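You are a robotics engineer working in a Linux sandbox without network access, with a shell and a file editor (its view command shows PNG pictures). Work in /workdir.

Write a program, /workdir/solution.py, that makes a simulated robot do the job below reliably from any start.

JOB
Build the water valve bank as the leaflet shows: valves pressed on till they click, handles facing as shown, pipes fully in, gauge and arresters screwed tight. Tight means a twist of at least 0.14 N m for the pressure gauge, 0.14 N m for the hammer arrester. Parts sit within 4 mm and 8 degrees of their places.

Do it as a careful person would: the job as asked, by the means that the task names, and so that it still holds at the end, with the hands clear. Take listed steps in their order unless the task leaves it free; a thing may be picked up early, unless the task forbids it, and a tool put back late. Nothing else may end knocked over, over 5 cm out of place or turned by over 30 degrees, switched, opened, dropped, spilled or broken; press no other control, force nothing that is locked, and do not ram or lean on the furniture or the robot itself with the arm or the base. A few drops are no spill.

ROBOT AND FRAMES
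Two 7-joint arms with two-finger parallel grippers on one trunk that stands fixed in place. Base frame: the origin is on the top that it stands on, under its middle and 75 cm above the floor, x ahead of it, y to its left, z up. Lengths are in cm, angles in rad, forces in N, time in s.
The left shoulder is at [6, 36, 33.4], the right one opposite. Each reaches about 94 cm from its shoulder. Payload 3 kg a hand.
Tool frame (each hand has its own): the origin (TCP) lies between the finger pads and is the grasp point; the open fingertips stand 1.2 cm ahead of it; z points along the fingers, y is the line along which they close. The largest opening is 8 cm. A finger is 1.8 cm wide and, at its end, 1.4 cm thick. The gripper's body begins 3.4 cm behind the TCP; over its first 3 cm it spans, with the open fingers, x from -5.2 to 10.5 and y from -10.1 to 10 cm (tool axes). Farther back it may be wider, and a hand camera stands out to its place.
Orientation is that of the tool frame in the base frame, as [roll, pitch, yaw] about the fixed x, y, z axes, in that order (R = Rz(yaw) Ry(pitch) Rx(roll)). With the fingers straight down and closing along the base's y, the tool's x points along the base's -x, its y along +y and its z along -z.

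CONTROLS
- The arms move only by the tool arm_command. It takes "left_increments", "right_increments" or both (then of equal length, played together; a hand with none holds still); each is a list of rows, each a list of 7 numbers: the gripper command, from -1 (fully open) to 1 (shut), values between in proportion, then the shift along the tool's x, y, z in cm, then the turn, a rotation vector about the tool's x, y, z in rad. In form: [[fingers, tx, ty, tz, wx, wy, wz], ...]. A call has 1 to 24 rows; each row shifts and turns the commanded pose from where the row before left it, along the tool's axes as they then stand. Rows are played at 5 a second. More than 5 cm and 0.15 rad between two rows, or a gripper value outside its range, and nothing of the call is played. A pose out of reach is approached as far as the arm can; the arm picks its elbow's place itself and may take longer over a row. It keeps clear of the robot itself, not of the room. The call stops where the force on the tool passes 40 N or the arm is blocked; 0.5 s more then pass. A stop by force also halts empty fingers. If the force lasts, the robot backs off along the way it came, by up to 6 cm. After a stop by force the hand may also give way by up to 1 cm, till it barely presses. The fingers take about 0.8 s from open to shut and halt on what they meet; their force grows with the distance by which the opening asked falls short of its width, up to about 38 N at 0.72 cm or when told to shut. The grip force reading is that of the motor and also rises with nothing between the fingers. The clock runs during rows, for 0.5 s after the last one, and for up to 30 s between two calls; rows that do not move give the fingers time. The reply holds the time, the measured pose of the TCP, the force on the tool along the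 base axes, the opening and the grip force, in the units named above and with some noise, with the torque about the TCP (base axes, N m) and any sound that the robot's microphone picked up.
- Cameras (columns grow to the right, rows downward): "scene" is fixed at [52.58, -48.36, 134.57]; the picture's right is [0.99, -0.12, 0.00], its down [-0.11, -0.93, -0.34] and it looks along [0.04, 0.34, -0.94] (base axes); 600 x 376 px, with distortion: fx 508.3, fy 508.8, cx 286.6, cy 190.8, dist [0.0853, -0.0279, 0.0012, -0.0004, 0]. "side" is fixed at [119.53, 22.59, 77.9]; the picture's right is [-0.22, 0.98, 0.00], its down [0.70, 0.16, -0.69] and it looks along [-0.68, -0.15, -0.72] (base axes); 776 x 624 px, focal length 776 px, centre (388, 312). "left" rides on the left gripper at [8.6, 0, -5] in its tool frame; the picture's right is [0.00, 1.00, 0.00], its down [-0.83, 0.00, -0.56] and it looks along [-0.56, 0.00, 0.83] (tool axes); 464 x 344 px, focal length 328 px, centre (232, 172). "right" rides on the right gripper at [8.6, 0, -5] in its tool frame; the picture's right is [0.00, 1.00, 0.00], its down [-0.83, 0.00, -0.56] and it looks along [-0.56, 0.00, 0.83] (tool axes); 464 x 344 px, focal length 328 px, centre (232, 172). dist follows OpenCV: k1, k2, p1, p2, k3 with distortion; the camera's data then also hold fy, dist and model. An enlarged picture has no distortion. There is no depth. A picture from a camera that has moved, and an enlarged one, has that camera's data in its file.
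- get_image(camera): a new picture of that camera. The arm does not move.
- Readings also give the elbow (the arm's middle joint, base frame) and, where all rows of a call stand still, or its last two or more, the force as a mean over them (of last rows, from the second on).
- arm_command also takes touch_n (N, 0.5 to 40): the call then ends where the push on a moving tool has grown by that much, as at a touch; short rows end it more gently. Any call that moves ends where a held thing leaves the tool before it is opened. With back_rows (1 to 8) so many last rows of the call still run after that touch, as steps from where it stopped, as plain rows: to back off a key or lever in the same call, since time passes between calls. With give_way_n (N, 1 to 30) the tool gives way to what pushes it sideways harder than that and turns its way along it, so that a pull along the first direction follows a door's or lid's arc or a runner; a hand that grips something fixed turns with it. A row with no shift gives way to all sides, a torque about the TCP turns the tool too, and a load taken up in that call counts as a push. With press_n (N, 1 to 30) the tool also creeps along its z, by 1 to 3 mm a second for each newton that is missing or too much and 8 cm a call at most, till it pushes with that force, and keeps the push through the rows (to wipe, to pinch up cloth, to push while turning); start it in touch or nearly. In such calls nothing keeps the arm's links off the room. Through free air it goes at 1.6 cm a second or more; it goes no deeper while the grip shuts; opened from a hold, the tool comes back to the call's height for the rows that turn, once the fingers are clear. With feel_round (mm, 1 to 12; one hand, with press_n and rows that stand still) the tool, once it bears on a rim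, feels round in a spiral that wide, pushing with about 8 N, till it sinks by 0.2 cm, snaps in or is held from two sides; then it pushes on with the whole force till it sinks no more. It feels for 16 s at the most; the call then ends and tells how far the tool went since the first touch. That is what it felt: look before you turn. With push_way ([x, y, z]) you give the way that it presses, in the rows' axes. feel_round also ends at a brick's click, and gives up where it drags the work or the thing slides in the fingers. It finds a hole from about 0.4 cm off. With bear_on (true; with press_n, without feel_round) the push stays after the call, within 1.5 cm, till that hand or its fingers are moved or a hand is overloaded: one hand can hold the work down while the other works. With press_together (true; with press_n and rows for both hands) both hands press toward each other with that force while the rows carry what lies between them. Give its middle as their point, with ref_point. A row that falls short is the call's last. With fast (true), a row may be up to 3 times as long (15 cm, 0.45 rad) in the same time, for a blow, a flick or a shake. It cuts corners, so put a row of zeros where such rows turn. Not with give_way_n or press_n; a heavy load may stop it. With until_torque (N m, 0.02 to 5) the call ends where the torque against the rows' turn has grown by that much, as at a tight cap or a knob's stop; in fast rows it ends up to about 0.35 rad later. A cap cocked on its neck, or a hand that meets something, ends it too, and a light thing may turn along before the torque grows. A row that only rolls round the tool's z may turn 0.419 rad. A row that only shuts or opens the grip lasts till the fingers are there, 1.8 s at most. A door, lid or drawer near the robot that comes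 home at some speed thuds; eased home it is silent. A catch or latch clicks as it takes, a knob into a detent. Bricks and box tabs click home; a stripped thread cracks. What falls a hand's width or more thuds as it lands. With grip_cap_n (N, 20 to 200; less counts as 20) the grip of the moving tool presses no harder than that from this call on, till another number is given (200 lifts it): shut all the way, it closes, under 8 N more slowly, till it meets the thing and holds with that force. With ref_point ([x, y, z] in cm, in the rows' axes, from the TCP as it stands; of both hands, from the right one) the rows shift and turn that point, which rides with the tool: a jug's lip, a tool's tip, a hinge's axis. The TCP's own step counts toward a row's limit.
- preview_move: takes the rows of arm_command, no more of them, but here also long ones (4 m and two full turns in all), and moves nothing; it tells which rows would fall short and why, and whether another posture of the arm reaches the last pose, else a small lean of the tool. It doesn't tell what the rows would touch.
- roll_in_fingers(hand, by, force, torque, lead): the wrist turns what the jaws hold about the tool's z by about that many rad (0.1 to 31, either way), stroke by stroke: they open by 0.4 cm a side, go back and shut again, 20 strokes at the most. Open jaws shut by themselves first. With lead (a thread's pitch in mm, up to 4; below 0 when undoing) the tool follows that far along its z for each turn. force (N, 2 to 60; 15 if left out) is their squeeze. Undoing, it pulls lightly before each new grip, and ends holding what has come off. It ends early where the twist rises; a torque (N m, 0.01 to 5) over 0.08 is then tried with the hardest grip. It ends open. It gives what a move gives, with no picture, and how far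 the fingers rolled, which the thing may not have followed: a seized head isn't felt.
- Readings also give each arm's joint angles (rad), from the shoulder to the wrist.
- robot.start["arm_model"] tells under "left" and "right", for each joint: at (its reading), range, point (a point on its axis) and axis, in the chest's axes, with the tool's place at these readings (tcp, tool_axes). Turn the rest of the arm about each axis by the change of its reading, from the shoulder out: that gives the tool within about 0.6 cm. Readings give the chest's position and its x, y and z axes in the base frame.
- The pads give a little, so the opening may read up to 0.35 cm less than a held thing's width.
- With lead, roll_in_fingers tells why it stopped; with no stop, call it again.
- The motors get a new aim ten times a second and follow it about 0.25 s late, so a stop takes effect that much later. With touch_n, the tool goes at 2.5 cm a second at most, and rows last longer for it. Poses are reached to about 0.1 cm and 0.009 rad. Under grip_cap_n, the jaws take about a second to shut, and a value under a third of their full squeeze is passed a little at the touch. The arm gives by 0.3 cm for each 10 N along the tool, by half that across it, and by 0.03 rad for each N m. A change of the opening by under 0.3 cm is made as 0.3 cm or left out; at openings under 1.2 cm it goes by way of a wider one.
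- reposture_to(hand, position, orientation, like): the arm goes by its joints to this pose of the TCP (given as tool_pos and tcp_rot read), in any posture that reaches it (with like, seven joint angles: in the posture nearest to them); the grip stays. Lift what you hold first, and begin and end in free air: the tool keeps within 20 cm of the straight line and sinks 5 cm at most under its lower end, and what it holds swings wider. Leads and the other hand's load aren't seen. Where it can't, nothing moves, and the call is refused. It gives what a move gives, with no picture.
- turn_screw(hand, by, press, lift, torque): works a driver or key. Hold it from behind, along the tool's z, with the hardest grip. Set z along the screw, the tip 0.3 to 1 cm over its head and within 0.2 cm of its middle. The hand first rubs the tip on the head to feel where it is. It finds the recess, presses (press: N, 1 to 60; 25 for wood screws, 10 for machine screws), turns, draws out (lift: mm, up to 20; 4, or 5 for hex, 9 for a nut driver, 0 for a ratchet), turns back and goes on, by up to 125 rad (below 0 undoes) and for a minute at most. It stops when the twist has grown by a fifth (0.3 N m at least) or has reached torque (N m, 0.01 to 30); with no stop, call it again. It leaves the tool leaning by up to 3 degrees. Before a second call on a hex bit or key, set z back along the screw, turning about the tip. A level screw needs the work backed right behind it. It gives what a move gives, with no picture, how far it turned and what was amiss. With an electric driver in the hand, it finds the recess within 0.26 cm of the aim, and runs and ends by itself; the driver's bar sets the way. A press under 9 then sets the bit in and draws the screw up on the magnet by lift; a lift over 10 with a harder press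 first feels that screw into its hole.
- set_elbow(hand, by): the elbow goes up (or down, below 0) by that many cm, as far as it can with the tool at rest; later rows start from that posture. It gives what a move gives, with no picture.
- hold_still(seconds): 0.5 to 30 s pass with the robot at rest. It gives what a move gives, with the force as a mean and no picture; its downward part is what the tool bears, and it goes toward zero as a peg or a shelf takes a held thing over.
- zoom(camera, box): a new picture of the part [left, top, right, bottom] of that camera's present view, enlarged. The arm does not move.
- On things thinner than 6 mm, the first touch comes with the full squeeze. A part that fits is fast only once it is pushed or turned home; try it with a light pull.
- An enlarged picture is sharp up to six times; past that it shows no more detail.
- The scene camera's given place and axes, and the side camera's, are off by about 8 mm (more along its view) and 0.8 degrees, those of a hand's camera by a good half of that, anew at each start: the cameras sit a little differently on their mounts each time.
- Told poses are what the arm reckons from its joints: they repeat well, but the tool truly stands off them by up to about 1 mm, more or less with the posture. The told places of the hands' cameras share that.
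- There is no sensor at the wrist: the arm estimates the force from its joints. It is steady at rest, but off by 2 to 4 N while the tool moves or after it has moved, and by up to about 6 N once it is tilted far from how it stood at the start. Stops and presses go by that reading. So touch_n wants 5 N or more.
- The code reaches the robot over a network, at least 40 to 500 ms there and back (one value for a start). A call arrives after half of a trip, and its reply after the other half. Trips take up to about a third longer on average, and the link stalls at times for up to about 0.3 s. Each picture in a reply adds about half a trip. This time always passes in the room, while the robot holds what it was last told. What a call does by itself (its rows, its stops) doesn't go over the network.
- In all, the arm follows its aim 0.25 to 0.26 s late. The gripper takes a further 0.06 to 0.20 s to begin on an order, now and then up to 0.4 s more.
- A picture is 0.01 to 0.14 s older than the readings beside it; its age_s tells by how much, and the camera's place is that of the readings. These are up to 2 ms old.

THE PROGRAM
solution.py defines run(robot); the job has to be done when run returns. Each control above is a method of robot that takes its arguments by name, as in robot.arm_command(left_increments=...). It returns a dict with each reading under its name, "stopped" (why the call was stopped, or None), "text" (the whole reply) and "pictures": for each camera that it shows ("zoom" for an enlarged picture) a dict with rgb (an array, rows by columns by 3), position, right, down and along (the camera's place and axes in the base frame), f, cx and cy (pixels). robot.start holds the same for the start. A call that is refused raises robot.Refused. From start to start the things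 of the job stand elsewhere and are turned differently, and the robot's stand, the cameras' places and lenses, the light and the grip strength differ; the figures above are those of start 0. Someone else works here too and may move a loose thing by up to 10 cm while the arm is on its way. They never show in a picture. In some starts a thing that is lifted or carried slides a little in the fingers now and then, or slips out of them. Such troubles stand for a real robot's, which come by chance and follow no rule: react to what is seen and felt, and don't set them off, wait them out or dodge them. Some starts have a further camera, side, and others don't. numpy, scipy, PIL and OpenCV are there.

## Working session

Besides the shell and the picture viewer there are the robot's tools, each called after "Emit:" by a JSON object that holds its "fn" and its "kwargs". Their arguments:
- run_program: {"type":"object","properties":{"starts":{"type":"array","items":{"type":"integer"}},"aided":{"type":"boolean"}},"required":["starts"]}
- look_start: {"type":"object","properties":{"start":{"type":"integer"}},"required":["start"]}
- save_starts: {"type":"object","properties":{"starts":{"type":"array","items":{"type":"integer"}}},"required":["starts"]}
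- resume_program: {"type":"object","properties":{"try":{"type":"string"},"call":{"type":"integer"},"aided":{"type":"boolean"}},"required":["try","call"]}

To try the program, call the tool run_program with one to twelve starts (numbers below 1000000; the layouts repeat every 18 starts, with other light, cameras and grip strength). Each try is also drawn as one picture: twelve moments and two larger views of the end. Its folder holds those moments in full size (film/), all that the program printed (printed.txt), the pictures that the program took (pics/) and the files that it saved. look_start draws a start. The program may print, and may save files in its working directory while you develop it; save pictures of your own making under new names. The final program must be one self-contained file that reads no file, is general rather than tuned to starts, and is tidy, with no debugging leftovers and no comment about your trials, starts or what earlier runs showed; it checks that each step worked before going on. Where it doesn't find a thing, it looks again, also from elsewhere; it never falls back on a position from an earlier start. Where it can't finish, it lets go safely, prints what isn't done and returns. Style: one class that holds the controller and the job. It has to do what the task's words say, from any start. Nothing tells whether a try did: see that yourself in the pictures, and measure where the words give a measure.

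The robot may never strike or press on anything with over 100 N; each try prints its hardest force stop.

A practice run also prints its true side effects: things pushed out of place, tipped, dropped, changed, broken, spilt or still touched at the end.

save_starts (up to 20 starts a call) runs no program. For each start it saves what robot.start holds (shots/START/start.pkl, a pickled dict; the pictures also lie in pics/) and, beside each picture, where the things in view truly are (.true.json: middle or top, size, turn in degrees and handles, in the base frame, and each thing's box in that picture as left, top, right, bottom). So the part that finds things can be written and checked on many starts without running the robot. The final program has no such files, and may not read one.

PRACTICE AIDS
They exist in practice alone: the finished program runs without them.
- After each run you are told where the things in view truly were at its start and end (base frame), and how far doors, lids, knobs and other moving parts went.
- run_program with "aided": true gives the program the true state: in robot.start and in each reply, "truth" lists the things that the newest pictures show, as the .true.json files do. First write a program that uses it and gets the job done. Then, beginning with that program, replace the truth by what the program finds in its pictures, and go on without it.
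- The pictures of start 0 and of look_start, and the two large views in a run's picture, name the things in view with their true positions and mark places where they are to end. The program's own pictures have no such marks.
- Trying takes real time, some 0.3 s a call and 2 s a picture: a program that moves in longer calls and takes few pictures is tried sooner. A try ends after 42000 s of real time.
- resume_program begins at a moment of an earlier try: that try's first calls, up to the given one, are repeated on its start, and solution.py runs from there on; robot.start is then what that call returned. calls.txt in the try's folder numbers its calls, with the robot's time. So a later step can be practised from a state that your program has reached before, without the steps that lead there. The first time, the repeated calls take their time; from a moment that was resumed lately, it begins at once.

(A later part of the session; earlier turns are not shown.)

```bash
cd /workdir && ls && wc -l src/*.py && cat mk.sh && cat src/00_head.py src/10_geometry.py src/20_models.py
```

```text
dev
ev.sh
mk.sh
pics
rs.sh
runs
shots
solution.py
src
src_bak_015
start0
tmp
tr.sh
   16 src/00_head.py
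  185 src/10_geometry.py
  169 src/20_models.py
  278 src/30_vision.py
  260 src/35_search.py
  132 src/40_arm.py
  201 src/50_control.py
  220 src/60_looking.py
  213 src/70_handling.py
  159 src/80_joining.py
 1833 total
#!/bin/bash
cd /workdir; cat src/*.py "$@" > solution.py; python3 -c "import time; t=time.time(); import solution; print('import ok',round(time.time()-t,1))"
"""Builds the water valve bank with two arms, in the order of its leaflet.

Everything is found by matching shape models to the pictures. The hand cameras are calibrated on
the manifold, lying parts are stood up by passing them from hand to hand, and every joint is
checked by feel and by sight before the next one is begun. Lengths are in cm, angles in rad.
"""
import itertools
import math
from collections import namedtuple
from types import SimpleNamespace

import cv2
import numpy as np
from scipy.spatial import ConvexHull
from scipy.spatial.transform import Rotation

# ---------------------------------------------------------------- poses

X, Y, Z = np.eye(3)


def unit(v):
    v = np.asarray(v, float)
    return v / max(np.linalg.norm(v), 1e-12)


def rot(vector):
    return cv2.Rodrigues(np.array(vector, float))[0]


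def rotvec(matrix):
    return Rotation.from_matrix(matrix[..., :3, :3]).as_rotvec()


def frame(place=(0, 0, 0), axes=None):
    pose = np.eye(4)
    pose[:3, 3] = place
    if axes is not None:
        pose[:3, :3] = axes
    return pose


def turned(vector):
    return frame(axes=rot(vector))


def raised(pose, height):
    return frame(height * Z) @ pose


def backed(pose, distance):
    return pose @ frame(-distance * Z)


def inverse(pose):
    return frame(-pose[:3, 3] @ pose[:3, :3], pose[:3, :3].T)


def apply(pose, points):
    """The points carried by one pose, or by each of a stack of poses."""
    shift = pose[:3, 3] if pose.ndim == 2 else pose[:, None, :3, 3]
    return np.asarray(points, float) @ np.swapaxes(pose[..., :3, :3], -1, -2) + shift


def nudged(pose, step):
    """The pose after a small shift and turn along its own axes."""
    return pose @ frame(step[:3], rot(step[3:]))


def axes_from(z, x):
    z = unit(z)
    x = unit(x - z * (z @ x))
    return np.column_stack([x, np.cross(z, x), z])


def heading(angle):
    return np.array([math.cos(angle), math.sin(angle), 0.0])


def angle_between(a, b):
    return math.acos(float(np.clip(unit(a) @ unit(b), -1, 1)))


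def gap(a, b):
    """Distance and angle between two poses."""
    return np.linalg.norm(a[:3, 3] - b[:3, 3]), np.linalg.norm(rotvec(a[:3, :3].T @ b[:3, :3]))


def between(a, b, share):
    turn = rotvec(a[:3, :3].T @ b[:3, :3])
    return frame(a[:3, 3] + share * (b[:3, 3] - a[:3, 3]), a[:3, :3] @ rot(share * turn))


def around(count):
    return np.arange(count) * 2 * math.pi / count


# ---------------------------------------------------------------- shapes, made of convex solids

NOTHING, BLUE, RED, DARK, WHITE, BRASS, COPPER, STEEL, BEVEL, WOOD, PLAIN = range(11)
Solid = namedtuple("Solid", "tone corners normals offsets middle radius")
Skin = namedtuple("Skin", "points normals tones")


def body(shape, pose=None, **more):
    return SimpleNamespace(shape=shape, pose=np.eye(4) if pose is None else pose, **more)


def without(things, *left_out):
    return [thing for thing in things if not any(thing is other for other in left_out)]


def solid(tone, points):
    hull = ConvexHull(points)
    planes = np.unique(hull.equations.round(5), axis=0)
    corners = np.asarray(points, float)[hull.vertices]
    middle = (corners.min(0) + corners.max(0)) / 2
    return Solid(tone, corners, planes[:, :3], -planes[:, 3], middle,
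                 np.linalg.norm(corners - middle, axis=1).max())


def moved(shape, pose):
    return [solid(piece.tone, apply(pose, piece.corners)) for piece in shape]


def block(tone, xs, ys, zs, bevel=0.0):
    low, high = np.array([xs, ys, zs], float).T
    signs = np.array(list(itertools.product((-1, 1), repeat=3)))
    insets = bevel * np.array([[0, 1, 1], [1, 0, 1], [1, 1, 0], [.3, .3, 1], [.3, 1, .3], [1, .3, .3]])
    return solid(tone, np.vstack([(low + high) / 2 + signs * ((high - low) / 2 - i) for i in insets]))


def loft(*levels):
    """A plain solid through rectangles, each given as (z, xs, ys)."""
    return solid(PLAIN, [(x, y, z) for z, xs, ys in levels for x in xs for y in ys])


def lathe(tone, profile, at=(0, 0, 0), axis=Z, sides=24, phase=0.0):
    """A convex solid of revolution; the profile lists (height, radius)."""
    angles = phase + around(sides)
    grow = 1.0 if sides == 6 else 2 / (1 + math.cos(math.pi / sides))
    points = np.vstack([np.column_stack([r * grow * np.cos(angles), r * grow * np.sin(angles),
                                         np.full(sides, h)]) for h, r in profile])
    return solid(tone, apply(frame(at, axes_from(axis, Y if abs(axis[0]) > 0.9 else X)), points))


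def rod(tone, low, high, radius, **where):
    return lathe(tone, [(low, radius), (high, radius)], **where)


def capsule(radius, *centres):
    ways = [unit(way) for way in itertools.product((-1, 0, 1), repeat=3) if any(way)]
    return solid(PLAIN, [centre + radius * way for centre in centres for way in ways])


def corners_of(shape):
    return np.vstack([piece.corners for piece in shape])


def outside(piece, points):
    """How far at least each point is from the solid; negative inside it."""
    return (points @ piece.normals.T - piece.offsets).max(-1)


def skin(shape, spacing):
    """Evenly spread points on the outer surface of a shape."""
    found = []
    for piece in shape:
        hull = ConvexHull(piece.corners)
        points, normals = [], []
        for triangle, plane in zip(piece.corners[hull.simplices], hull.equations):
            count = math.ceil(np.linalg.norm(triangle - np.roll(triangle, 1, 0), axis=1).max() / spacing)
            i, j = np.triu_indices(count + 1)
            points.append(np.column_stack([i, j - i, count - j]) @ triangle / count)
            normals.append(np.tile(plane[:3], (len(i), 1)))
        points, normals = np.vstack(points), np.vstack(normals)
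        keep = np.unique(np.round(points / spacing + normals), axis=0, return_index=True)[1]
        for other in without(shape, piece):
            keep = keep[outside(other, points[keep] + 0.01 * normals[keep]) > 0]
        found.append((points[keep], normals[keep], np.full(len(keep), piece.tone)))
    return Skin(*map(np.concatenate, zip(*found)))


def distances(points, bodies, enough):
    """How far each point is from the bodies, as far as that is under `enough`."""
    flat, margin = np.reshape(points, (-1, 3)), max(enough, 0)
    least = np.full(len(flat), float(enough))
    for thing in (thing for thing in bodies if thing.shape):
        local, corners = apply(inverse(thing.pose), flat), corners_of(thing.shape)
        rows = np.flatnonzero(((local > corners.min(0) - margin) & (local < corners.max(0) + margin)).all(1))
        local = local[rows]
        for piece in thing.shape if len(rows) else ():
            near = ((local - piece.middle) ** 2).sum(1) < (piece.radius + margin) ** 2
            least[rows[near]] = np.minimum(least[rows[near]], outside(piece, local[near]))
    return least.reshape(np.shape(points)[:-1])


def clearance(points, bodies, enough):
    return distances(points, bodies, enough).min()


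# ---------------------------------------------------------------- the kit
# The manifold's frame: x along the bars toward the end studs, y from COLD to HOT, z up from the table.

BOARD_TOP, PLATE_TOP, SEAT_HEIGHT, PIPE_HEIGHT = 0.9, 2.17, 6.5, 10.2
BARS = {RED: 4.65, BLUE: -4.65}
PORTS = {RED: (-13.55, -8.03, -2.5), BLUE: (-13.55, -8.03, -2.5, 3.02)}
GAUGE_STUD, END_STUD = 5.25, 13.3
TIGHT = 0.14  # N m


def manifold_shape():
    shape = [block(DARK, (-17.25, 17.25), (-8.5, 8.5), (BOARD_TOP, PLATE_TOP), 0.2)]
    for tone, y in BARS.items():
        bar = dict(at=(0, y, 4.25), axis=X)
        shape += [block(tone, (-2.55, 2.55), (y - 3.68, y - 2.2), (2.0, PLATE_TOP + 0.02)),
                  rod(COPPER, -15.8, 15.76, 1.38, **bar), rod(BRASS, -16.92, -15.8, 1.68, sides=6, **bar)]
        for x in (-10.79, 9.27):
            shape += [block(tone, (x - 0.72, x + 0.72), (y - 1.92, y + 1.92), (1.8, 4.53), 0.15),
                      rod(tone, x - 0.67, x + 0.67, 1.5, **bar)]
        for x in PORTS[tone]:
            shape += [rod(COPPER, 4.25, SEAT_HEIGHT, 1.14, at=(x, y, 0)),
                      lathe(COPPER, [(SEAT_HEIGHT, 0.74), (8.33, 0.74), (8.68, 0.6)], at=(x, y, 0))]
        for x in (END_STUD, GAUGE_STUD) if tone == RED else (END_STUD,):
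            shape += [rod(BRASS, 5.1, SEAT_HEIGHT, 1.18, at=(x, y, 0), sides=6, phase=math.pi / 6),
                      rod(BRASS, SEAT_HEIGHT, 7.68, 0.54, at=(x, y, 0))]
    return shape


def rack_shape():
    pegs = [*itertools.product((-22.5, -29.25, -36.05), (-6.72, 1.32)), (-26.2, 9.05),
            (35.1, 4.8), (22.3, 3.45), (27.9, 3.45)]
    collars = [*itertools.product((22.5, 27.5, 32.5), (-8.25, -2.87)), (37.2, -5.6)]
    return ([rod(WOOD, BOARD_TOP, 2.55, 0.68, at=(x, y, 0), sides=12) for x, y in pegs]
            + [rod(WOOD, BOARD_TOP, 2.9, 1.4, at=(x, y, 0), sides=12) for x, y in collars])


def valve_shape(tone):
    return [block(tone, (1.96, 2.77), (-0.49, 0.49), (1.23, 4.77), 0.22), rod(tone, 0.18, 0.7, 1.4),
            rod(tone, 5.3, 5.82, 1.4), rod(BRASS, 0, 6, 1.34), rod(STEEL, -0.01, 6.01, 0.9, sides=16),
            rod(BRASS, 1.2, 2.0, 0.43, at=3 * Z, axis=X, sides=12)]


def pipe_shape(tone):
    return [lathe(tone, [(0.01, 0.6), (0.15, 0.74), (9.85, 0.74), (9.99, 0.6)]), rod(DARK, 0, 10, 0.45, sides=16)]


def gauge_shape():
    return [rod(WHITE, 4.7, 4.88, 2.34, sides=32), rod(BRASS, 0, 1.4, 1.2), rod(DARK, -0.01, 1, 0.6, sides=12),
            rod(BRASS, 1.4, 2.53, 0.69, sides=12), rod(STEEL, 2.52, 2.6, 2.24, sides=32),
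            lathe(BEVEL, [(2.53, 2.24), (2.85, 2.5)], sides=32), rod(STEEL, 2.85, 4.5, 2.5, sides=32),
            lathe(BEVEL, [(4.5, 2.5), (4.87, 2.34)], sides=32)]


def arrester_shape():
    return [rod(WHITE, 4.6, 7.1, 1.24), rod(BRASS, 0, 1.2, 1.17),
            lathe(COPPER, [(1.2, 0.92), (2.3, 1.18), (8.88, 1.18), (9.6, 0.9), (9.7, 0.4)])]


Rest = namedtuple("Rest", "pose headings key anchors usual")


def resting(shape, turns, headings, anchors, usual=False):
    """How the shape, turned in that order, rests on the level z = 0.

    With it go the number of headings to try, and the solids whose tone gives it away in a picture.
    """
    pose = np.eye(4)
    for turn in turns:
        pose = turned(turn) @ pose
    return Rest(raised(pose, -apply(pose, corners_of(shape))[:, 2].min()), headings, shape[anchors[0]].tone,
                [shape[k].middle for k in anchors], usual)


def pattern(name, shape, rests, **more):
    """What it takes to find a shape in a picture."""
    size = np.ptp(corners_of(shape), axis=0).max()
    return SimpleNamespace(name=name, shape=shape, skin=skin(shape, max(0.45, size / 35)), rests=rests, **more)


QUARTER = math.pi / 2
MOUNT, PASS, SHIFT = range(3)
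Grasp = namedtuple("Grasp", "pose width use cost")


def grasps(use, width, heights, spins, pitches=around(24), depths=(0, 0.35, 0.7), offset=0.0):
    """Tool poses in a part's frame: closing across its axis, pitched away from it, stopping short by a depth.

    They serve to MOUNT the part, to PASS it to the other hand, or just to SHIFT it to a better place.
    """
    return [Grasp(frame(height * Z + math.copysign(offset, math.cos(spin)) * heading(spin), rot((spin - QUARTER) * Z))
                  @ backed(turned((math.pi + pitch) * Y), depth), width, use, 2 * use + depth + 0.3 * k)
            for (k, height), spin, pitch, depth in itertools.product(enumerate(heights), spins, pitches, depths)]


def passing(width, heights, spins, **more):
    """Grasps that leave the part's top to the other hand, with the camera on the far side."""
    return [grasp for grasp in grasps(PASS, width, heights, spins, around(24)[4:21], **more) if grasp.pose[2, 0] < 0.01]


def round_grasps(width, top, low, low_width):
    return (grasps(MOUNT, width, [top], around(24), [0], (0, 0.5)) + passing(low_width, [low], around(24))
            + grasps(SHIFT, width, [top], around(24), [-0.17, -0.1, 0.1, 0.17, *around(24)], (0, 0.5)))


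def valve_grasps():
    beside = [QUARTER + half + sign * offset for half in (0, math.pi) for sign in (-1, 1) for offset in (0.1, 0.3, 0.5)]
    by_ends = [Grasp(frame(3 * Z, axes_from(heading(angle), heading(angle - QUARTER))) @ frame((aside, 0, -depth)),
                     6.0, SHIFT, 4 + depth + abs(aside))
               for angle in around(24) for aside in (-0.5, 0, 0.5) for depth in (0, 0.35, 0.7, 1.1, 1.4)]
    handle_in_view = [grasp._replace(cost=0.5 * (grasp.pose[0, 0] < 0))
                      for grasp in grasps(MOUNT, 2.7, [5.4], beside, [0], [0])]
    return (handle_in_view + by_ends + grasps(SHIFT, 2.7, [5.0], beside, depths=[0])
            + grasps(SHIFT, 4.15, (3.0, 2.2, 1.4), [0, math.pi], depths=(0, 0.4, 0.8), offset=0.7)
            + passing(4.15, (2.0, 2.5, 3.0), [0, math.pi], depths=(0, 0.3, 0.6), offset=0.7)
            + passing(2.7, (2.0, 2.5, 3.0), beside))


# The hand may stand askew to a grasp by these turns, at a cost: shutting squares the part.
SKEWS = [(turned((roll, 0, yaw)), abs(roll) + 3 * abs(yaw)) for roll in (0, -0.15, 0.15, -0.3, 0.3) for yaw in (0, -0.2, 0.2)]


def part(name, shape, rests, holds, entry, threaded=False, handle=False):
    """A kind of part; `entry` is how high above its seat it stands when it only just meets its mate."""
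    length = corners_of(shape)[:, 2].max()
    flips = [np.eye(4)] if threaded else [np.eye(4), frame(length * Z, rot(math.pi * X))]
    return pattern(name, shape, [resting(shape, *rest) for rest in rests], middle=length / 2 * Z,
                   core=np.linspace(0.15, 0.85, 6)[:, None] * length * Z, length=length, flips=flips,
                   girth=corners_of(shape)[:, 1].max(),
                   grasps=holds, entry=entry, threaded=threaded, handle=handle)


COLOUR_NAMES = {RED: "red", BLUE: "blue"}
STANDING, LYING = ((), 1, [0], True), ([QUARTER * X], 48, [0])
VALVES = {tone: part(f"{colour} valve", valve_shape(tone), [((), 18, [0, 2], True), ([QUARTER * X, 0.3 * Y], 24, [0, 1], True)],
                     valve_grasps(), 2.18, handle=True) for tone, colour in COLOUR_NAMES.items()}
PIPES = {tone: part(f"{colour} pipe", pipe_shape(tone), [STANDING, LYING], round_grasps(1.5, 8.3, 4.5, 1.5), 2.3)
         for tone, colour in COLOUR_NAMES.items()}
GAUGE = part("gauge", gauge_shape(), [STANDING, ([math.pi * X], 1, [1]), ([1.08 * X], 24, [0]), ([QUARTER * X], 24, [0]),
                                      ([QUARTER * X], 24, [1])], round_grasps(5.0, 3.8, 0.7, 2.2), 1.18, threaded=True)
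ARRESTER = part("arrester", arrester_shape(), [STANDING, LYING], round_grasps(2.4, 8.0, 4.2, 2.4), 1.18, threaded=True)
KINDS = [GAUGE, ARRESTER, *VALVES.values(), *PIPES.values()]

Seat = namedtuple("Seat", "name kind pose")


def leaflet_steps():
    """Every part's place on the manifold, in the leaflet's order. All handles point to the COLD side."""
    def seat(kind, where, x, tone, height=SEAT_HEIGHT):
        return Seat(f"{kind.name} {where}", kind, frame((x, BARS[tone], height), rot(-QUARTER * Z)))

    steps = [seat(GAUGE, "on the HOT bar", GAUGE_STUD, RED), seat(ARRESTER, "on the HOT bar", END_STUD, RED),
             seat(ARRESTER, "on the COLD bar", END_STUD, BLUE)]
    for kinds, height in ((VALVES, SEAT_HEIGHT), (PIPES, PIPE_HEIGHT)):
        steps += [seat(kinds[tone], f"at port {k + 1}", x, tone, height)
                  for tone in (RED, BLUE) for k, x in enumerate(PORTS[tone])]
    return steps


STEPS = leaflet_steps()
BOARD = [block(WOOD, (-40, 40), (-11.5, 17.4), (0, BOARD_TOP))]
RACK = rack_shape()
MANIFOLD = pattern("manifold", manifold_shape(), [Rest(np.eye(4), 90, RED, [(0, 1.71, PLATE_TOP)], True)])
LEAFLET = [loft((0, (-21.5, 21.5), (0, 17)), (26, (-21.5, 21.5), (14.8, 17)), (28, (-20, 20), (16, 16.5)))]
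BEHIND_BOARD = [loft((0, (-32, 24), (21.5, 45)), (28, (-32, 24), (35, 45)))]
TABLE = [block(PLAIN, (-60, 140), (-110, 110), (-5, 0))]


UNSEEN_TABLE = [block(PLAIN, (18, 110), (-45, 60), (0, 28))]
UNSEEN_PARTS = [block(PLAIN, (-45, 45), (-16, 20), (0, 11))]
```

```bash
cd /workdir && cat src/30_vision.py src/35_search.py
```

```text
# ---------------------------------------------------------------- pictures

TINTS = {BLUE: ((-168, -158, -135, -125), (0.23, 0.4)), RED: ((-14, -5, 12, 19), (0.18, 0.36)),
         COPPER: ((13, 19, 29, 34), (0.25, 0.45)), BRASS: ((30, 35, 50, 58), (0.5, 0.68))}
TRUST = {BLUE: 1.0, RED: 1.0, WHITE: 0.8, DARK: 0.5, BRASS: 0.4, COPPER: 0.4}
SWELL = 0.04
WOOD_TINT = np.log([1.15, 1.0, 0.79])


def view_of(picture, mount, screens=()):
    """A picture with its camera.

    `mount` corrects the told place of the camera in all its pictures, `station` in this one alone.
    `screens` are bodies that may hide things.
    """
    rgb = np.asarray(picture["rgb"], np.float32) * mount.gain
    told = frame(picture["position"], axes_from(picture["along"], np.array(picture["right"], float)))
    return SimpleNamespace(rgb=rgb, size=np.array(rgb.shape[1::-1]), f=float(picture["f"]), told=told,
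                           centre=np.array([picture["cx"], picture["cy"]]) - 0.5,
                           mount=mount, station=body([]), screens=list(screens))


def camera_pose(view):
    return view.told @ view.mount.pose @ view.station.pose


def project(view, points):
    local = apply(inverse(camera_pose(view)), points)
    return view.centre + view.f * local[..., :2] / np.maximum(local[..., 2:], 0.1)


def rays_of(view, pixels):
    """The camera's place, and the way from it through each pixel."""
    pose, flat = camera_pose(view), (np.asarray(pixels, float) - view.centre) / view.f
    return pose[:3, 3], np.concatenate([flat, np.ones_like(flat[..., :1])], -1) @ pose[:3, :3].T


def in_picture(view, pixels, border=0):
    return ((pixels >= border) & (pixels <= view.size - 1 - border)).all(-1)


def sampled(image, pixels):
    where = np.asarray(pixels, np.float32)
    return cv2.remap(image, where[..., 0], where[..., 1], cv2.INTER_LINEAR, borderMode=cv2.BORDER_REPLICATE)


def scale_at(view, point):
    """Pixels per cm."""
    return view.f / max(apply(inverse(camera_pose(view)), point)[2], 1.0)


def ramp(value, low, high):
    return np.clip((value - low) / (high - low), 0, 1)


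def likeness(rgb, tone):
    """How much each colour looks like the tone, from 0 to about 1."""
    r, g, b = rgb[..., 0], rgb[..., 1], rgb[..., 2]
    top, least = np.maximum(np.maximum(r, g), b), np.minimum(np.minimum(r, g), b)
    vivid = (top - least) / (top + 12)
    if tone == DARK:
        return ramp(top, 125, 85) * ramp(np.abs(r - b), 34, 20)
    if tone == WHITE:
        greenish = np.maximum(g - (r + b) / 2, 0)
        return ramp(vivid, 0.26, 0.15) * (0.45 * ramp(top, 80, 130) + 0.75 * ramp(least - 4 * greenish, 120, 200))
    hue = np.degrees(np.arctan2(1.732 * (g - b), 2 * r - g - b))
    hues, vividness = TINTS[tone]
    if tone == BRASS:
        vivid = vivid + 0.03 * (hue - 37)
    return np.interp(hue, hues, (0, 1, 1, 0)).astype(np.float32) * ramp(vivid, *vividness) * ramp(top, 18, 42)


def cast(view, bodies, pixels):
    """Depth, body number and tone that each pixel would show."""
    eye, rays = rays_of(view, np.reshape(pixels, (-1, 2)))
    lengths = np.linalg.norm(rays, axis=1)
    axis = unit((rays / lengths[:, None]).mean(0))
    spread = math.acos(min((rays @ axis / lengths).min(), 1))
    depth = np.full(len(rays), np.inf)
    owner, tone = np.full(len(rays), -1), np.zeros(len(rays), int)
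    for number, thing in enumerate(bodies):
        start, centre, ways = apply(inverse(thing.pose), eye), axis @ thing.pose[:3, :3], rays @ thing.pose[:3, :3]
        for piece in thing.shape:
            toward = piece.middle - start
            distance = math.sqrt(toward @ toward)
            cone = math.asin(piece.radius / distance) if distance > piece.radius else math.pi
            if cone + spread < math.pi and centre @ toward < distance * math.cos(cone + spread):
                continue
            near = np.flatnonzero(ways @ toward >= distance * math.cos(cone) * lengths)
            slope = (piece.normals @ ways[near].T).astype(np.float32)
            slope[slope == 0] = 1e-9
            steps = (piece.offsets - piece.normals @ start).astype(np.float32)[:, None] / slope
            enter = np.where(slope < 0, steps, -np.inf).max(0)
            hit = (enter < np.where(slope > 0, steps, np.inf).min(0)) & (enter > 0) & (enter < depth[near])
            near = near[hit]
            depth[near], owner[near], tone[near] = enter[hit], number, piece.tone
    return depth, owner, tone


def pixel_grid(view, thing, count):
    """About that many pixels, spread over the thing's part of the picture."""
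    corners = project(view, apply(thing.pose, corners_of(thing.shape)))
    low, high = np.maximum(corners.min(0) - 4, 1), np.minimum(corners.max(0) + 4, view.size - 2)
    if (high - low).min() < 6:
        return None
    stride = max(math.sqrt((high - low).prod() / count), 1.0)
    return np.stack(np.meshgrid(*(np.arange(a, b, stride) for a, b in zip(low, high))), -1)


def balance(views, board, others):
    """Colour gains that take the cast out of these views of the board; its sheen is left alone."""
    colours = []
    for view in views:
        if (grid := pixel_grid(view, board, 1500)) is not None:
            colours.append(sampled(view.rgb, grid).reshape(-1, 3)[cast(view, [board, *others, *view.screens], grid)[1] == 0])
    if sum(map(len, colours)) < 100:
        return np.ones(3, np.float32)
    tint = np.log(np.median(np.vstack(colours), 0) + 1)
    tint = tint - tint[1] - WOOD_TINT
    tint -= 0.6 * (tint @ unit(WOOD_TINT)) * unit(WOOD_TINT)
    return np.exp(tint.mean() - tint).astype(np.float32)


Edges = namedtuple("Edges", "points normals inner outer")


def expected_edges(view, thing, others):
    """Points on the visible borders between the thing's tones, and along its outline."""
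    grid = pixel_grid(view, thing, 9000 if len(thing.shape) > 10 else 1500)
    if grid is None:
        return None
    bodies = [thing, *others, *view.screens]

    def labels(pixels):
        depth, owner, tone = cast(view, bodies, pixels)
        return (owner * 16 + tone).reshape(pixels.shape[:-1]), depth.reshape(pixels.shape[:-1])

    label = labels(grid)[0]
    own = (label >= 0) & (label < 16)
    pairs = [(np.s_[:, :-1], np.s_[:, 1:]), (np.s_[:-1], np.s_[1:])]
    cuts = [(label[p] != label[q]) & (own[p] | own[q]) for p, q in pairs]
    a, b, first = (np.concatenate([source[pair[end]][cut] for pair, cut in zip(pairs, cuts)])
                   for source, end in ((grid, 0), (grid, 1), (label, 0)))
    if len(a) < 8:
        return None
    for _ in range(5):
        half = (a + b) / 2
        same = (labels(half)[0] == first)[:, None]
        a, b = np.where(same, half, a), np.where(same, b, half)
    (label_a, label_b), (depth_a, depth_b) = labels(np.stack([a, b]))
    swap = depth_b < depth_a
    inner, outer = np.where(swap, label_b, label_a), np.where(swap, label_a, label_b)
    spots = (a + b) / 2
    circle = np.column_stack([np.cos(around(12)), np.sin(around(12))])
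    nearby = labels(spots[:, None] + 1.3 * circle)[0]
    inside = nearby == inner[:, None]
    normals = -(inside @ circle)
    crossing = (outer >= 16) & (np.maximum(depth_a, depth_b) < np.minimum(depth_a, depth_b) + 0.05)
    keep = ((inner >= 0) & (inner < 16) & ~crossing & (outer % 16 != PLAIN) & (np.abs(inside.sum(1) - 6) <= 1)
            & (inside | (nearby == outer[:, None])).all(1) & (np.linalg.norm(normals, axis=1) > 3))
    if keep.sum() < 6:
        return None
    eye, rays = rays_of(view, spots[keep])
    points = apply(inverse(thing.pose), eye + rays * np.minimum(depth_a, depth_b)[keep, None])
    return Edges(points, normals[keep] / np.linalg.norm(normals[keep], axis=1)[:, None],
                 inner[keep], np.where(outer[keep] < 0, NOTHING, outer[keep] % 16))


def strongest_changes(colours, offsets, span):
    """Where the colour changes most along each row, for surfaces that mirror and have no tone to go by."""
    change = np.linalg.norm(colours[:, 2:] - colours[:, :-2], axis=2) / (colours[:, 1:-1].mean(2) + 60)
    places, rows = offsets[2:-2], np.arange(len(colours))
    peaks = (change[:, 1:-1] >= np.maximum(change[:, 2:], change[:, :-2])) & (np.abs(places) <= span)
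    best = np.argmax(np.minimum(change[:, 1:-1], 0.45) * peaks * np.exp(-0.7 * (places / span) ** 2), 1)
    before, peak, after = (change[rows, best + k] for k in range(3))
    between_pixels = np.clip((after - before) / (4 * peak - 2 * (before + after) + 1e-6), -0.5, 0.5)
    return places[best] + between_pixels, 0.7 * ramp(peak, 0.06, 0.24) * peaks[rows, best]


def measured_edges(view, thing, edges, span):
    """Where each expected edge is found along its normal, in pixels, and how clear it is."""
    spots = project(view, apply(thing.pose, edges.points))
    side = 3
    offsets = np.arange(-span - side - 1, span + side + 2)
    colours = sampled(view.rgb, spots[:, None] + offsets[:, None] * edges.normals[:, None])
    leaning, trust = np.zeros(colours.shape[:2]), np.zeros(len(spots))
    for tone, worth in TRUST.items():
        for tones, sign in ((edges.inner, 1), (edges.outer, -1)):
            rows = (tones == tone) & (edges.inner != edges.outer)
            if rows.any():
                leaning[rows] += sign * worth * likeness(colours[rows], tone)
                trust[rows] += worth
    total = np.cumsum(leaning, 1)
    drop = (2 * total[:, side:-side] - total[:, :-2 * side] - total[:, 2 * side:]) / side
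    places = offsets[side:-side] + 0.5
    best = np.argmax(drop * np.exp(-0.35 * (places / span) ** 2), 1)
    rows = np.arange(len(spots))
    clear = drop[rows, best] / np.maximum(trust, 0.1)
    window = colours[rows[:, None], best[:, None] + 1 + np.arange(2 * side)]
    contrast = window[:, 0] - window[:, -1]
    share = np.einsum("nkc,nc->nk", window - window[:, -1:], contrast) / ((contrast ** 2).sum(1)[:, None] + 1)
    found = places[best] + np.clip(np.clip(share, 0, 1).sum(1) - side, -1.5, 1.5)
    clear = ramp(clear, 0.25, 0.6)
    mirrors = (np.isin(edges.inner, (STEEL, BEVEL, BRASS, COPPER)) | (edges.outer == BEVEL)) & (clear < 0.3)
    if mirrors.any():
        found[mirrors], clear[mirrors] = strongest_changes(colours[mirrors], offsets, span)
        trust[mirrors] = 0.3
    usable = in_picture(view, spots + found[:, None] * edges.normals, side)
    return found, np.minimum(trust, 1) * usable, clear


def slopes(view, thing, edges):
    """Pixel motion along the edge normals for a nudge of the thing and for a nudge of the camera."""
    relative = inverse(camera_pose(view)) @ thing.pose
    local = apply(relative, edges.points)
    along = np.column_stack([edges.normals, -(edges.normals * local[:, :2]).sum(1) / local[:, 2]])
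    along *= view.f / local[:, 2:]
    in_thing = along @ relative[:3, :3]
    return np.hstack([in_thing, np.cross(edges.points, in_thing)]), -np.hstack([along, np.cross(local, along)])


def freedom(thing, shift, turn, axes=None, pivot=(0, 0, 0)):
    """Lets a fit move a body or camera from where it is: by about so much along and about the axes.

    The axes are the thing's own unless given; the turns are about the pivot, in its own frame.
    """
    to_axes = np.eye(3) if axes is None else axes[:3, :3].T @ thing.pose[:3, :3]
    motion = np.block([[to_axes, -to_axes @ np.cross(pivot, -np.eye(3))], [np.zeros((3, 3)), to_axes]])
    motion /= np.concatenate([np.broadcast_to(shift, 3), np.broadcast_to(turn, 3)])[:, None]
    return thing, thing.pose.copy(), motion.T @ motion


def fit(thing, views, others, free, spans=(0.8, 0.4, 0.2, 0.12)):
    """Moves whatever is free till the thing's edges lie on those in the pictures.

    Edges are sought within each of the spans in turn. A last unknown takes up how much too fat or
    thin the light makes the thing look. Returns the share of the edges found in place.
    """
    slots = {id(item): np.s_[6 * k:6 * k + 6] for k, (item, _, _) in enumerate(free)}
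    size, matched = 6 * len(free) + 1, 0.0
    for span in spans:
        sightings = [(view, edges) for view in views if (edges := expected_edges(view, thing, others))]
        if not sightings:
            return 0.0
        for _ in range(2):
            equations = []
            for view, edges in sightings:
                scale = scale_at(view, apply(thing.pose, edges.points.mean(0)))
                reach = int(np.clip(span * scale, 2, 40))
                found, trust, clear = measured_edges(view, thing, edges, reach)
                rows = np.zeros((len(found), size))
                rows[:, -1] = SWELL * scale + 0.3
                by_thing, by_camera = slopes(view, thing, edges)
                for item, slope in ((thing, by_thing), (view.mount, by_camera), (view.station, by_camera)):
                    if id(item) in slots:
                        rows[:, slots[id(item)]] = slope
                noise = 0.4 + 0.012 * scale + 0.12 * reach
                weights = trust * clear * min(1.0, 25 / max(trust @ clear, 1))
                equations.append((rows / noise, found / noise, weights, trust, clear > 0.3,
                                  np.full(len(found), (1.0 + 0.05 * scale) / noise)))
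            rows, misses, weights, trust, seen, limits = map(np.concatenate, zip(*equations))
            prior, pull = np.eye(size), np.zeros(size)
            for item, pose, information in free:
                back, slot = inverse(item.pose) @ pose, slots[id(item)]
                prior[slot, slot] = information
                pull[slot] = information @ np.concatenate([back[:3, 3], rotvec(back)])
            robust = weights
            for _ in range(5):
                step = np.linalg.solve(prior + (rows.T * robust) @ rows, pull + (rows.T * robust) @ misses)
                robust = weights / (1 + ((misses - rows @ step) / 1.5) ** 2)
            for item, _, _ in free:
                item.pose = nudged(item.pose, step[slots[id(item)]])
            matched = trust @ (seen & (np.abs(misses - rows @ step) < limits)) / max(trust.sum(), 50)
        if matched < 0.25:
            break
    return matched


def pinned(thing, view, others, way):
    """The share found in place of those edges that would show a shift of the thing along the way."""
    if (edges := expected_edges(view, thing, others)) is None:
        return 0.0
    scale = scale_at(view, apply(thing.pose, edges.points.mean(0)))
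    found, trust, clear = measured_edges(view, thing, edges, max(round(0.15 * scale), 3))
    trust *= ramp(np.abs(slopes(view, thing, edges)[0][:, :3] @ (way @ thing.pose[:3, :3])) / scale, 0.1, 0.25)
    return trust @ ((clear > 0.3) & (np.abs(found) < 1 + 0.08 * scale)) / max(trust.sum(), 5)


def tone_map(view, tone, blur):
    """Where the picture shows the tone; a bright bevel shows as a sharp change of colour."""
    if tone == BEVEL:
        contrast = cv2.morphologyEx(view.rgb, cv2.MORPH_GRADIENT, np.ones((3, 3)))
        return cv2.GaussianBlur(ramp(contrast.max(2) / (view.rgb.mean(2) + 60), 0.1, 0.35), (0, 0), blur)
    return cv2.GaussianBlur(likeness(view.rgb, tone), (0, 0), blur)


def key_pixels(view, key, spacing):
    """Pixels that show the key tone, about `spacing` apart."""
    peaks = cv2.dilate(tone_map(view, key, 0.7), np.ones((spacing, spacing)))[::spacing, ::spacing]
    return np.argwhere(peaks > (0.65 if key == WHITE else 0.5))[:, ::-1] * float(spacing)


def on_level(view, pixels, heights):
    eye, rays = rays_of(view, pixels)
    return eye + rays * ((heights - eye[2]) / np.minimum(rays[:, 2], -1e-3))[:, None]


def guesses(view, kind, rest, pixels, blur, grounds=()):
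    """Resting poses that put an anchor of the kind on one of the pixels, with their scores, best first.

    A pose scores where the faces it turns to the camera show their tones, and loses where the key
    tone goes on past its outline. Without grounds, things rest on the table.
    """
    points, normals, tones = kind.skin
    shuffled = np.random.default_rng(0).permutation(len(points))
    groups = [(tone, worth, shuffled[tones[shuffled] == tone][:90])
              for tone, worth in {**TRUST, BEVEL: 0.5}.items() if (tones == tone).sum() > 8]
    maps = {tone: tone_map(view, tone, blur) for tone, _, _ in groups}
    rim = shuffled[tones[shuffled] == rest.key]
    eye, total, found = camera_pose(view)[:3, 3], sum(worth for _, worth, _ in groups), []

    def shown(tone, places, weights):
        spots = project(view, places)
        values = np.where(in_picture(view, spots), sampled(maps[tone], spots), 0.3)
        return (values * weights).sum(1) / (weights.sum(1) + 0.5)

    for anchor in rest.anchors:
        heights = np.full(len(pixels), apply(rest.pose, anchor)[2])
        heights += ground_under(grounds, on_level(view, pixels, heights + BOARD_TOP))
        spots = on_level(view, pixels, heights)
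        toward = (eye - spots) / np.linalg.norm(eye - spots, axis=1)[:, None]
        for angle in around(rest.headings):
            axes = rot(angle * Z) @ rest.pose[:3, :3]
            offsets, ways = (points - anchor) @ axes.T, normals @ axes.T
            score = np.zeros(len(spots))
            for tone, worth, chosen in groups:
                chosen = chosen[(ways[chosen] @ toward.T).max(1) > 0.2]
                if len(chosen):
                    score += worth / total * shown(tone, spots[:, None] + offsets[chosen],
                                                   np.maximum(toward @ ways[chosen].T, 0))
            edge = rim[np.abs(ways[rim] @ toward.T).min(1) < 0.4][:40]
            if len(edge):
                score -= 0.6 * shown(rest.key, spots[:, None] + offsets[edge] + 0.6 * ways[edge],
                                     np.abs(toward @ ways[edge].T) < 0.4)
            found += [(score[k], frame(spots[k] - axes @ anchor, axes), pixels[k])
                      for k in np.argsort(-score)[:25 + 600 // rest.headings] if score[k] > 0.1]
    return sorted(found, key=lambda guess: -guess[0])


def ground_under(grounds, points, inset=0.0):
    """Height of the table or the grounds, which are the board and the manifold's plate, below each point."""
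    heights = np.zeros(len(points))
    for ground, top in zip(grounds, (BOARD_TOP, PLATE_TOP)):
        slab, local = ground.shape[0], apply(inverse(ground.pose), points) * (1, 1, 0)
        heights[outside(slab, local + slab.middle[2] * Z) < -inset] = top
    return heights


def level_freedom(thing):
    return freedom(thing, (3, 3, 0.001), (1e-4, 1e-4, 0.1))


def part_freedom(thing, shift, turn, axes, pivot):
    """Like `freedom`, but a round part keeps its spin, which no picture shows."""
    _, pose, information = freedom(thing, shift, turn, axes, pivot)
    information[5, 5] += 0 if thing.kind.handle else 1e6
    return thing, pose, information


def copy_of(thing, turn=0.0):
    return body(thing.shape, thing.pose @ turned(turn * Z), kind=thing.kind)


def middle_of(thing):
    return apply(thing.pose, thing.kind.middle)


def upright(thing):
    return abs(thing.pose[2, 2]) > 0.99


def headroom(thing, grounds):
    """How far the part is above the ground; negative if it would be sunk into it."""
    points = apply(thing.pose, thing.kind.skin.points[::2])
    return (points[:, 2] - ground_under(grounds, points, 0.4)).min()


def settle(thing, views, grounds, others, spans=(0.8, 0.4, 0.2, 0.12), height=0.25):
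    """Fits a resting part to the views. A standing one is put right on the ground."""
    middle = thing.kind.middle
    if not upright(thing):
        free = part_freedom(thing, (1.5, 1.5, height), (0.25, 0.25, 0.4), np.eye(4), middle)
        return fit(thing, views, others, [free], spans) * (abs(thing.pose[2, 2]) < 0.75)
    for stage in (spans[:1], spans[1:]) if spans[1:] else (spans,):
        level = ground_under(grounds, middle_of(thing)[None])[0]
        thing.pose = raised(thing.pose, level + middle[2] - middle_of(thing)[2])
        match = fit(thing, views, others, [part_freedom(thing, (1.5, 1.5, 0.01), (0.002, 0.002, 0.4), np.eye(4), middle)], stage)
        if match < 0.25:
            break
    return match


def bed(thing, views, grounds, others):
    """Lays a part that lies all but flat right on the ground, if the views allow; pictures tell depth badly."""
    levels = ground_under(grounds, apply(thing.pose, thing.kind.core), 0.2)
    middle = middle_of(thing) * (1, 1, 0) + (levels[0] + thing.kind.girth) * Z
    if abs(thing.pose[2, 2]) < 0.12 and np.ptp(levels) == 0 and abs(middle[2] - middle_of(thing)[2]) < 0.6:
        flat = copy_of(thing)
        flat.pose = frame(middle, axes_from(thing.pose[:3, 2] * (1, 1, 0), thing.pose[:3, 0])) @ frame(-thing.kind.middle)
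        level = frame(axes=axes_from(flat.pose[:3, 2], Z))
        free = part_freedom(flat, (0.04, 0.5, 0.5), (0.1, 0.01, 0.2), level, thing.kind.middle)
        if fit(flat, views, others, [free], (0.3, 0.2, 0.12)) > thing.match - 0.08:
            thing.pose = flat.pose


def agreement(thing, views, others):
    """The area on which the views bear out the part's key tone, less that on which they don't."""
    total, key = 0.0, thing.kind.rests[0].key
    for view in views:
        if (grid := pixel_grid(view, thing, 700)) is not None:
            _, owner, tone = cast(view, [thing, *others, *view.screens], grid)
            shown = likeness(sampled(view.rgb, grid), key).ravel()[(owner == 0) & (tone == key)]
            total += (2 * shown - 1).sum() * ((grid[1, 1, 0] - grid[0, 0, 0]) / scale_at(view, middle_of(thing))) ** 2
    return total


def in_sight(view, thing, others):
    """The share of the part's length that the view shows."""
    spots = project(view, apply(thing.pose, thing.kind.core))
    return (in_picture(view, spots, 6) & (cast(view, [thing, *others, *view.screens], spots)[1] == 0)).mean()


def overlaps(thing, others):
    return clearance(apply(thing.pose, thing.kind.core), others, 0.3) < 0.2


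def unexplained(view, key, pixels, known, margin):
    """Which of the pixels lie clear of the screens and of the key tone on known things."""
    halo = margin * np.array([(0, 0), (1, 0), (-1, 0), (0, 1), (0, -1)])
    _, owner, tone = cast(view, view.screens + known, pixels[:, None] + halo)
    return ~((tone == key) | (tone == COPPER) & (key == BRASS) | ((tone == PLAIN) & (owner < len(view.screens)))).reshape(-1, 5).any(1)


def hints_in(view, kind, rest, grounds, known, tries=5):
    """Likely parts of the kind, resting that way, that the view shows besides the known things."""
    scale = min(scale_at(view, on_level(view, view.size[None] / 2, np.zeros(1))[0]), 25)
    pixels = key_pixels(view, rest.key, max(2, round(0.45 * scale)))
    spots = apply(inverse(grounds[0].pose), on_level(view, pixels, np.full(len(pixels), 2.0)))
    pixels = pixels[(np.abs(spots[:, :2] - (0, 8)) < (60, 32)).all(1)]
    if len(pixels):
        pixels = pixels[unexplained(view, rest.key, pixels, known, 0.35 * scale)]
    tried, found = [], []
    for _, pose, pixel in guesses(view, kind, rest, pixels, max(0.7, 0.15 * scale), grounds) if len(pixels) else ():
        ends, thing = apply(pose, [kind.middle, rest.anchors[0]]), body(kind.shape, pose, kind=kind)
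        if len(tried) == tries + len(found):
            break
        if (any(np.abs(ends - other).max() < 1.3 and abs(pose[:3, 2] @ axis) > 0.9 for other, axis in tried)
                or cast(view, found, pixel)[1][0] >= 0 or clearance(apply(pose, kind.core), known, 0) < -0.4
                or in_sight(view, thing, known) < 0.45):
            continue
        tried.append((ends, pose[:3, 2]))
        thing.match = settle(thing, [view], grounds, known + found)
        if thing.match > 0.5 and not overlaps(thing, known + found):
            found.append(thing)
    return found


def confirmed(thing, views, grounds, others):
    """A copy of the part fitted to all views that show it; one view alone counts for less."""
    views = [view for view in views if in_sight(view, thing, others) > 0.45]
    height = 0.5 if len(views) > 1 else 0.25
    best = copy_of(thing)
    best.match = settle(best, views, grounds, others, height=height)
    if thing.kind.handle and best.match > 0.4:
        def merit(other):
            return agreement(other, views, others) + 4 * min(headroom(other, grounds) + 0.3, 0)

        rolled = max((copy_of(best, roll) for roll in around(20)), key=merit)
        if gap(rolled.pose, best.pose)[1] > 0.1:
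            rolled.match = settle(rolled, views, grounds, others, height=height)
            best = max(best, rolled, key=lambda other: merit(other) + 5 * other.match)
    bed(best, views, grounds, others)
    best.match -= 0.12 * (len(views) < 2) + 0.4 * max(-0.4 - headroom(best, grounds), 0)
    return best


def new_parts(views, kinds, usual, grounds, known):
    """Parts that the views agree on besides the known things, resting in their usual ways or not."""
    found, doubtful = [], []

    def weigh(hints, enough):
        for hint in sorted(hints, key=lambda thing: -thing.match):
            if hint.match > 0.45 and not overlaps(hint, found):
                thing = confirmed(hint, views, grounds, known + found)
                if not overlaps(thing, known + found):
                    (found if thing.match > enough else doubtful).append(thing)

    for view, kind in itertools.product(views, kinds):
        for rest in kind.rests[::-1]:
            if rest.usual == usual:
                weigh(hints_in(view, kind, rest, grounds, known + found), 0.76)
    weigh(list(doubtful), 0.6)
    return sorted(found, key=lambda thing: -thing.match)


def manifold_in(view):
    """The manifold's pose as the view shows it, or None."""
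    scale = scale_at(view, on_level(view, view.size[None] / 2, np.zeros(1))[0])
    pixels = key_pixels(view, RED, max(2, round(0.5 * scale)))[:6000]
    if not len(pixels):
        return None
    for _, pose, _ in guesses(view, MANIFOLD, MANIFOLD.rests[0], pixels, max(1.5, 0.4 * scale))[:3]:
        bank = body(MANIFOLD.shape, pose)
        match = fit(bank, [view], [], [level_freedom(bank), freedom(view.station, 0.9, 0.015)], (2, 1, 0.5))
        view.station.pose = np.eye(4)
        if match > 0.55:
            return bank.pose
    return None


def leaflet_in(view, board):
    """The leaflet, sought behind the board as the outline with the whitest inside; and how clear it is."""
    along, up = np.linspace(-20, 20, 21), np.linspace(1, 30, 16)
    rim = [(x, height, 0, way) for x in along for height, way in ((0, 1), (31, -1))]
    rim = np.array(rim + [(side * 21.3, height, -side, 0) for height in up for side in (-1, 1)])
    sheet = np.array([X, (0, 0.5, 0.866)])
    white = cv2.GaussianBlur(likeness(view.rgb, WHITE), (0, 0), 1.0)
    best = (0.0, None)
    for angle, y in itertools.product(np.arange(-0.6, 0.6, 0.03), np.arange(18, 36, 0.6)):
        poses = np.array([board.pose @ frame((x, y, 0), rot(angle * Z)) for x in np.arange(-16, 16, 0.8)])
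        inner, outer = (project(view, apply(poses, (rim[:, :2] + step * rim[:, 2:]) @ sheet)) for step in (0.6, -0.6))
        seen = in_picture(view, inner) & in_picture(view, outer)
        contrast = np.clip(sampled(white, inner) - sampled(white, outer), -0.1, 0.4) * np.minimum(sampled(white, inner), 1)
        scores = (contrast * seen).sum(1) / (seen.sum(1) + 15)
        best = max(best, (scores.max(), poses[scores.argmax()]), key=lambda guess: guess[0])
    return best
```

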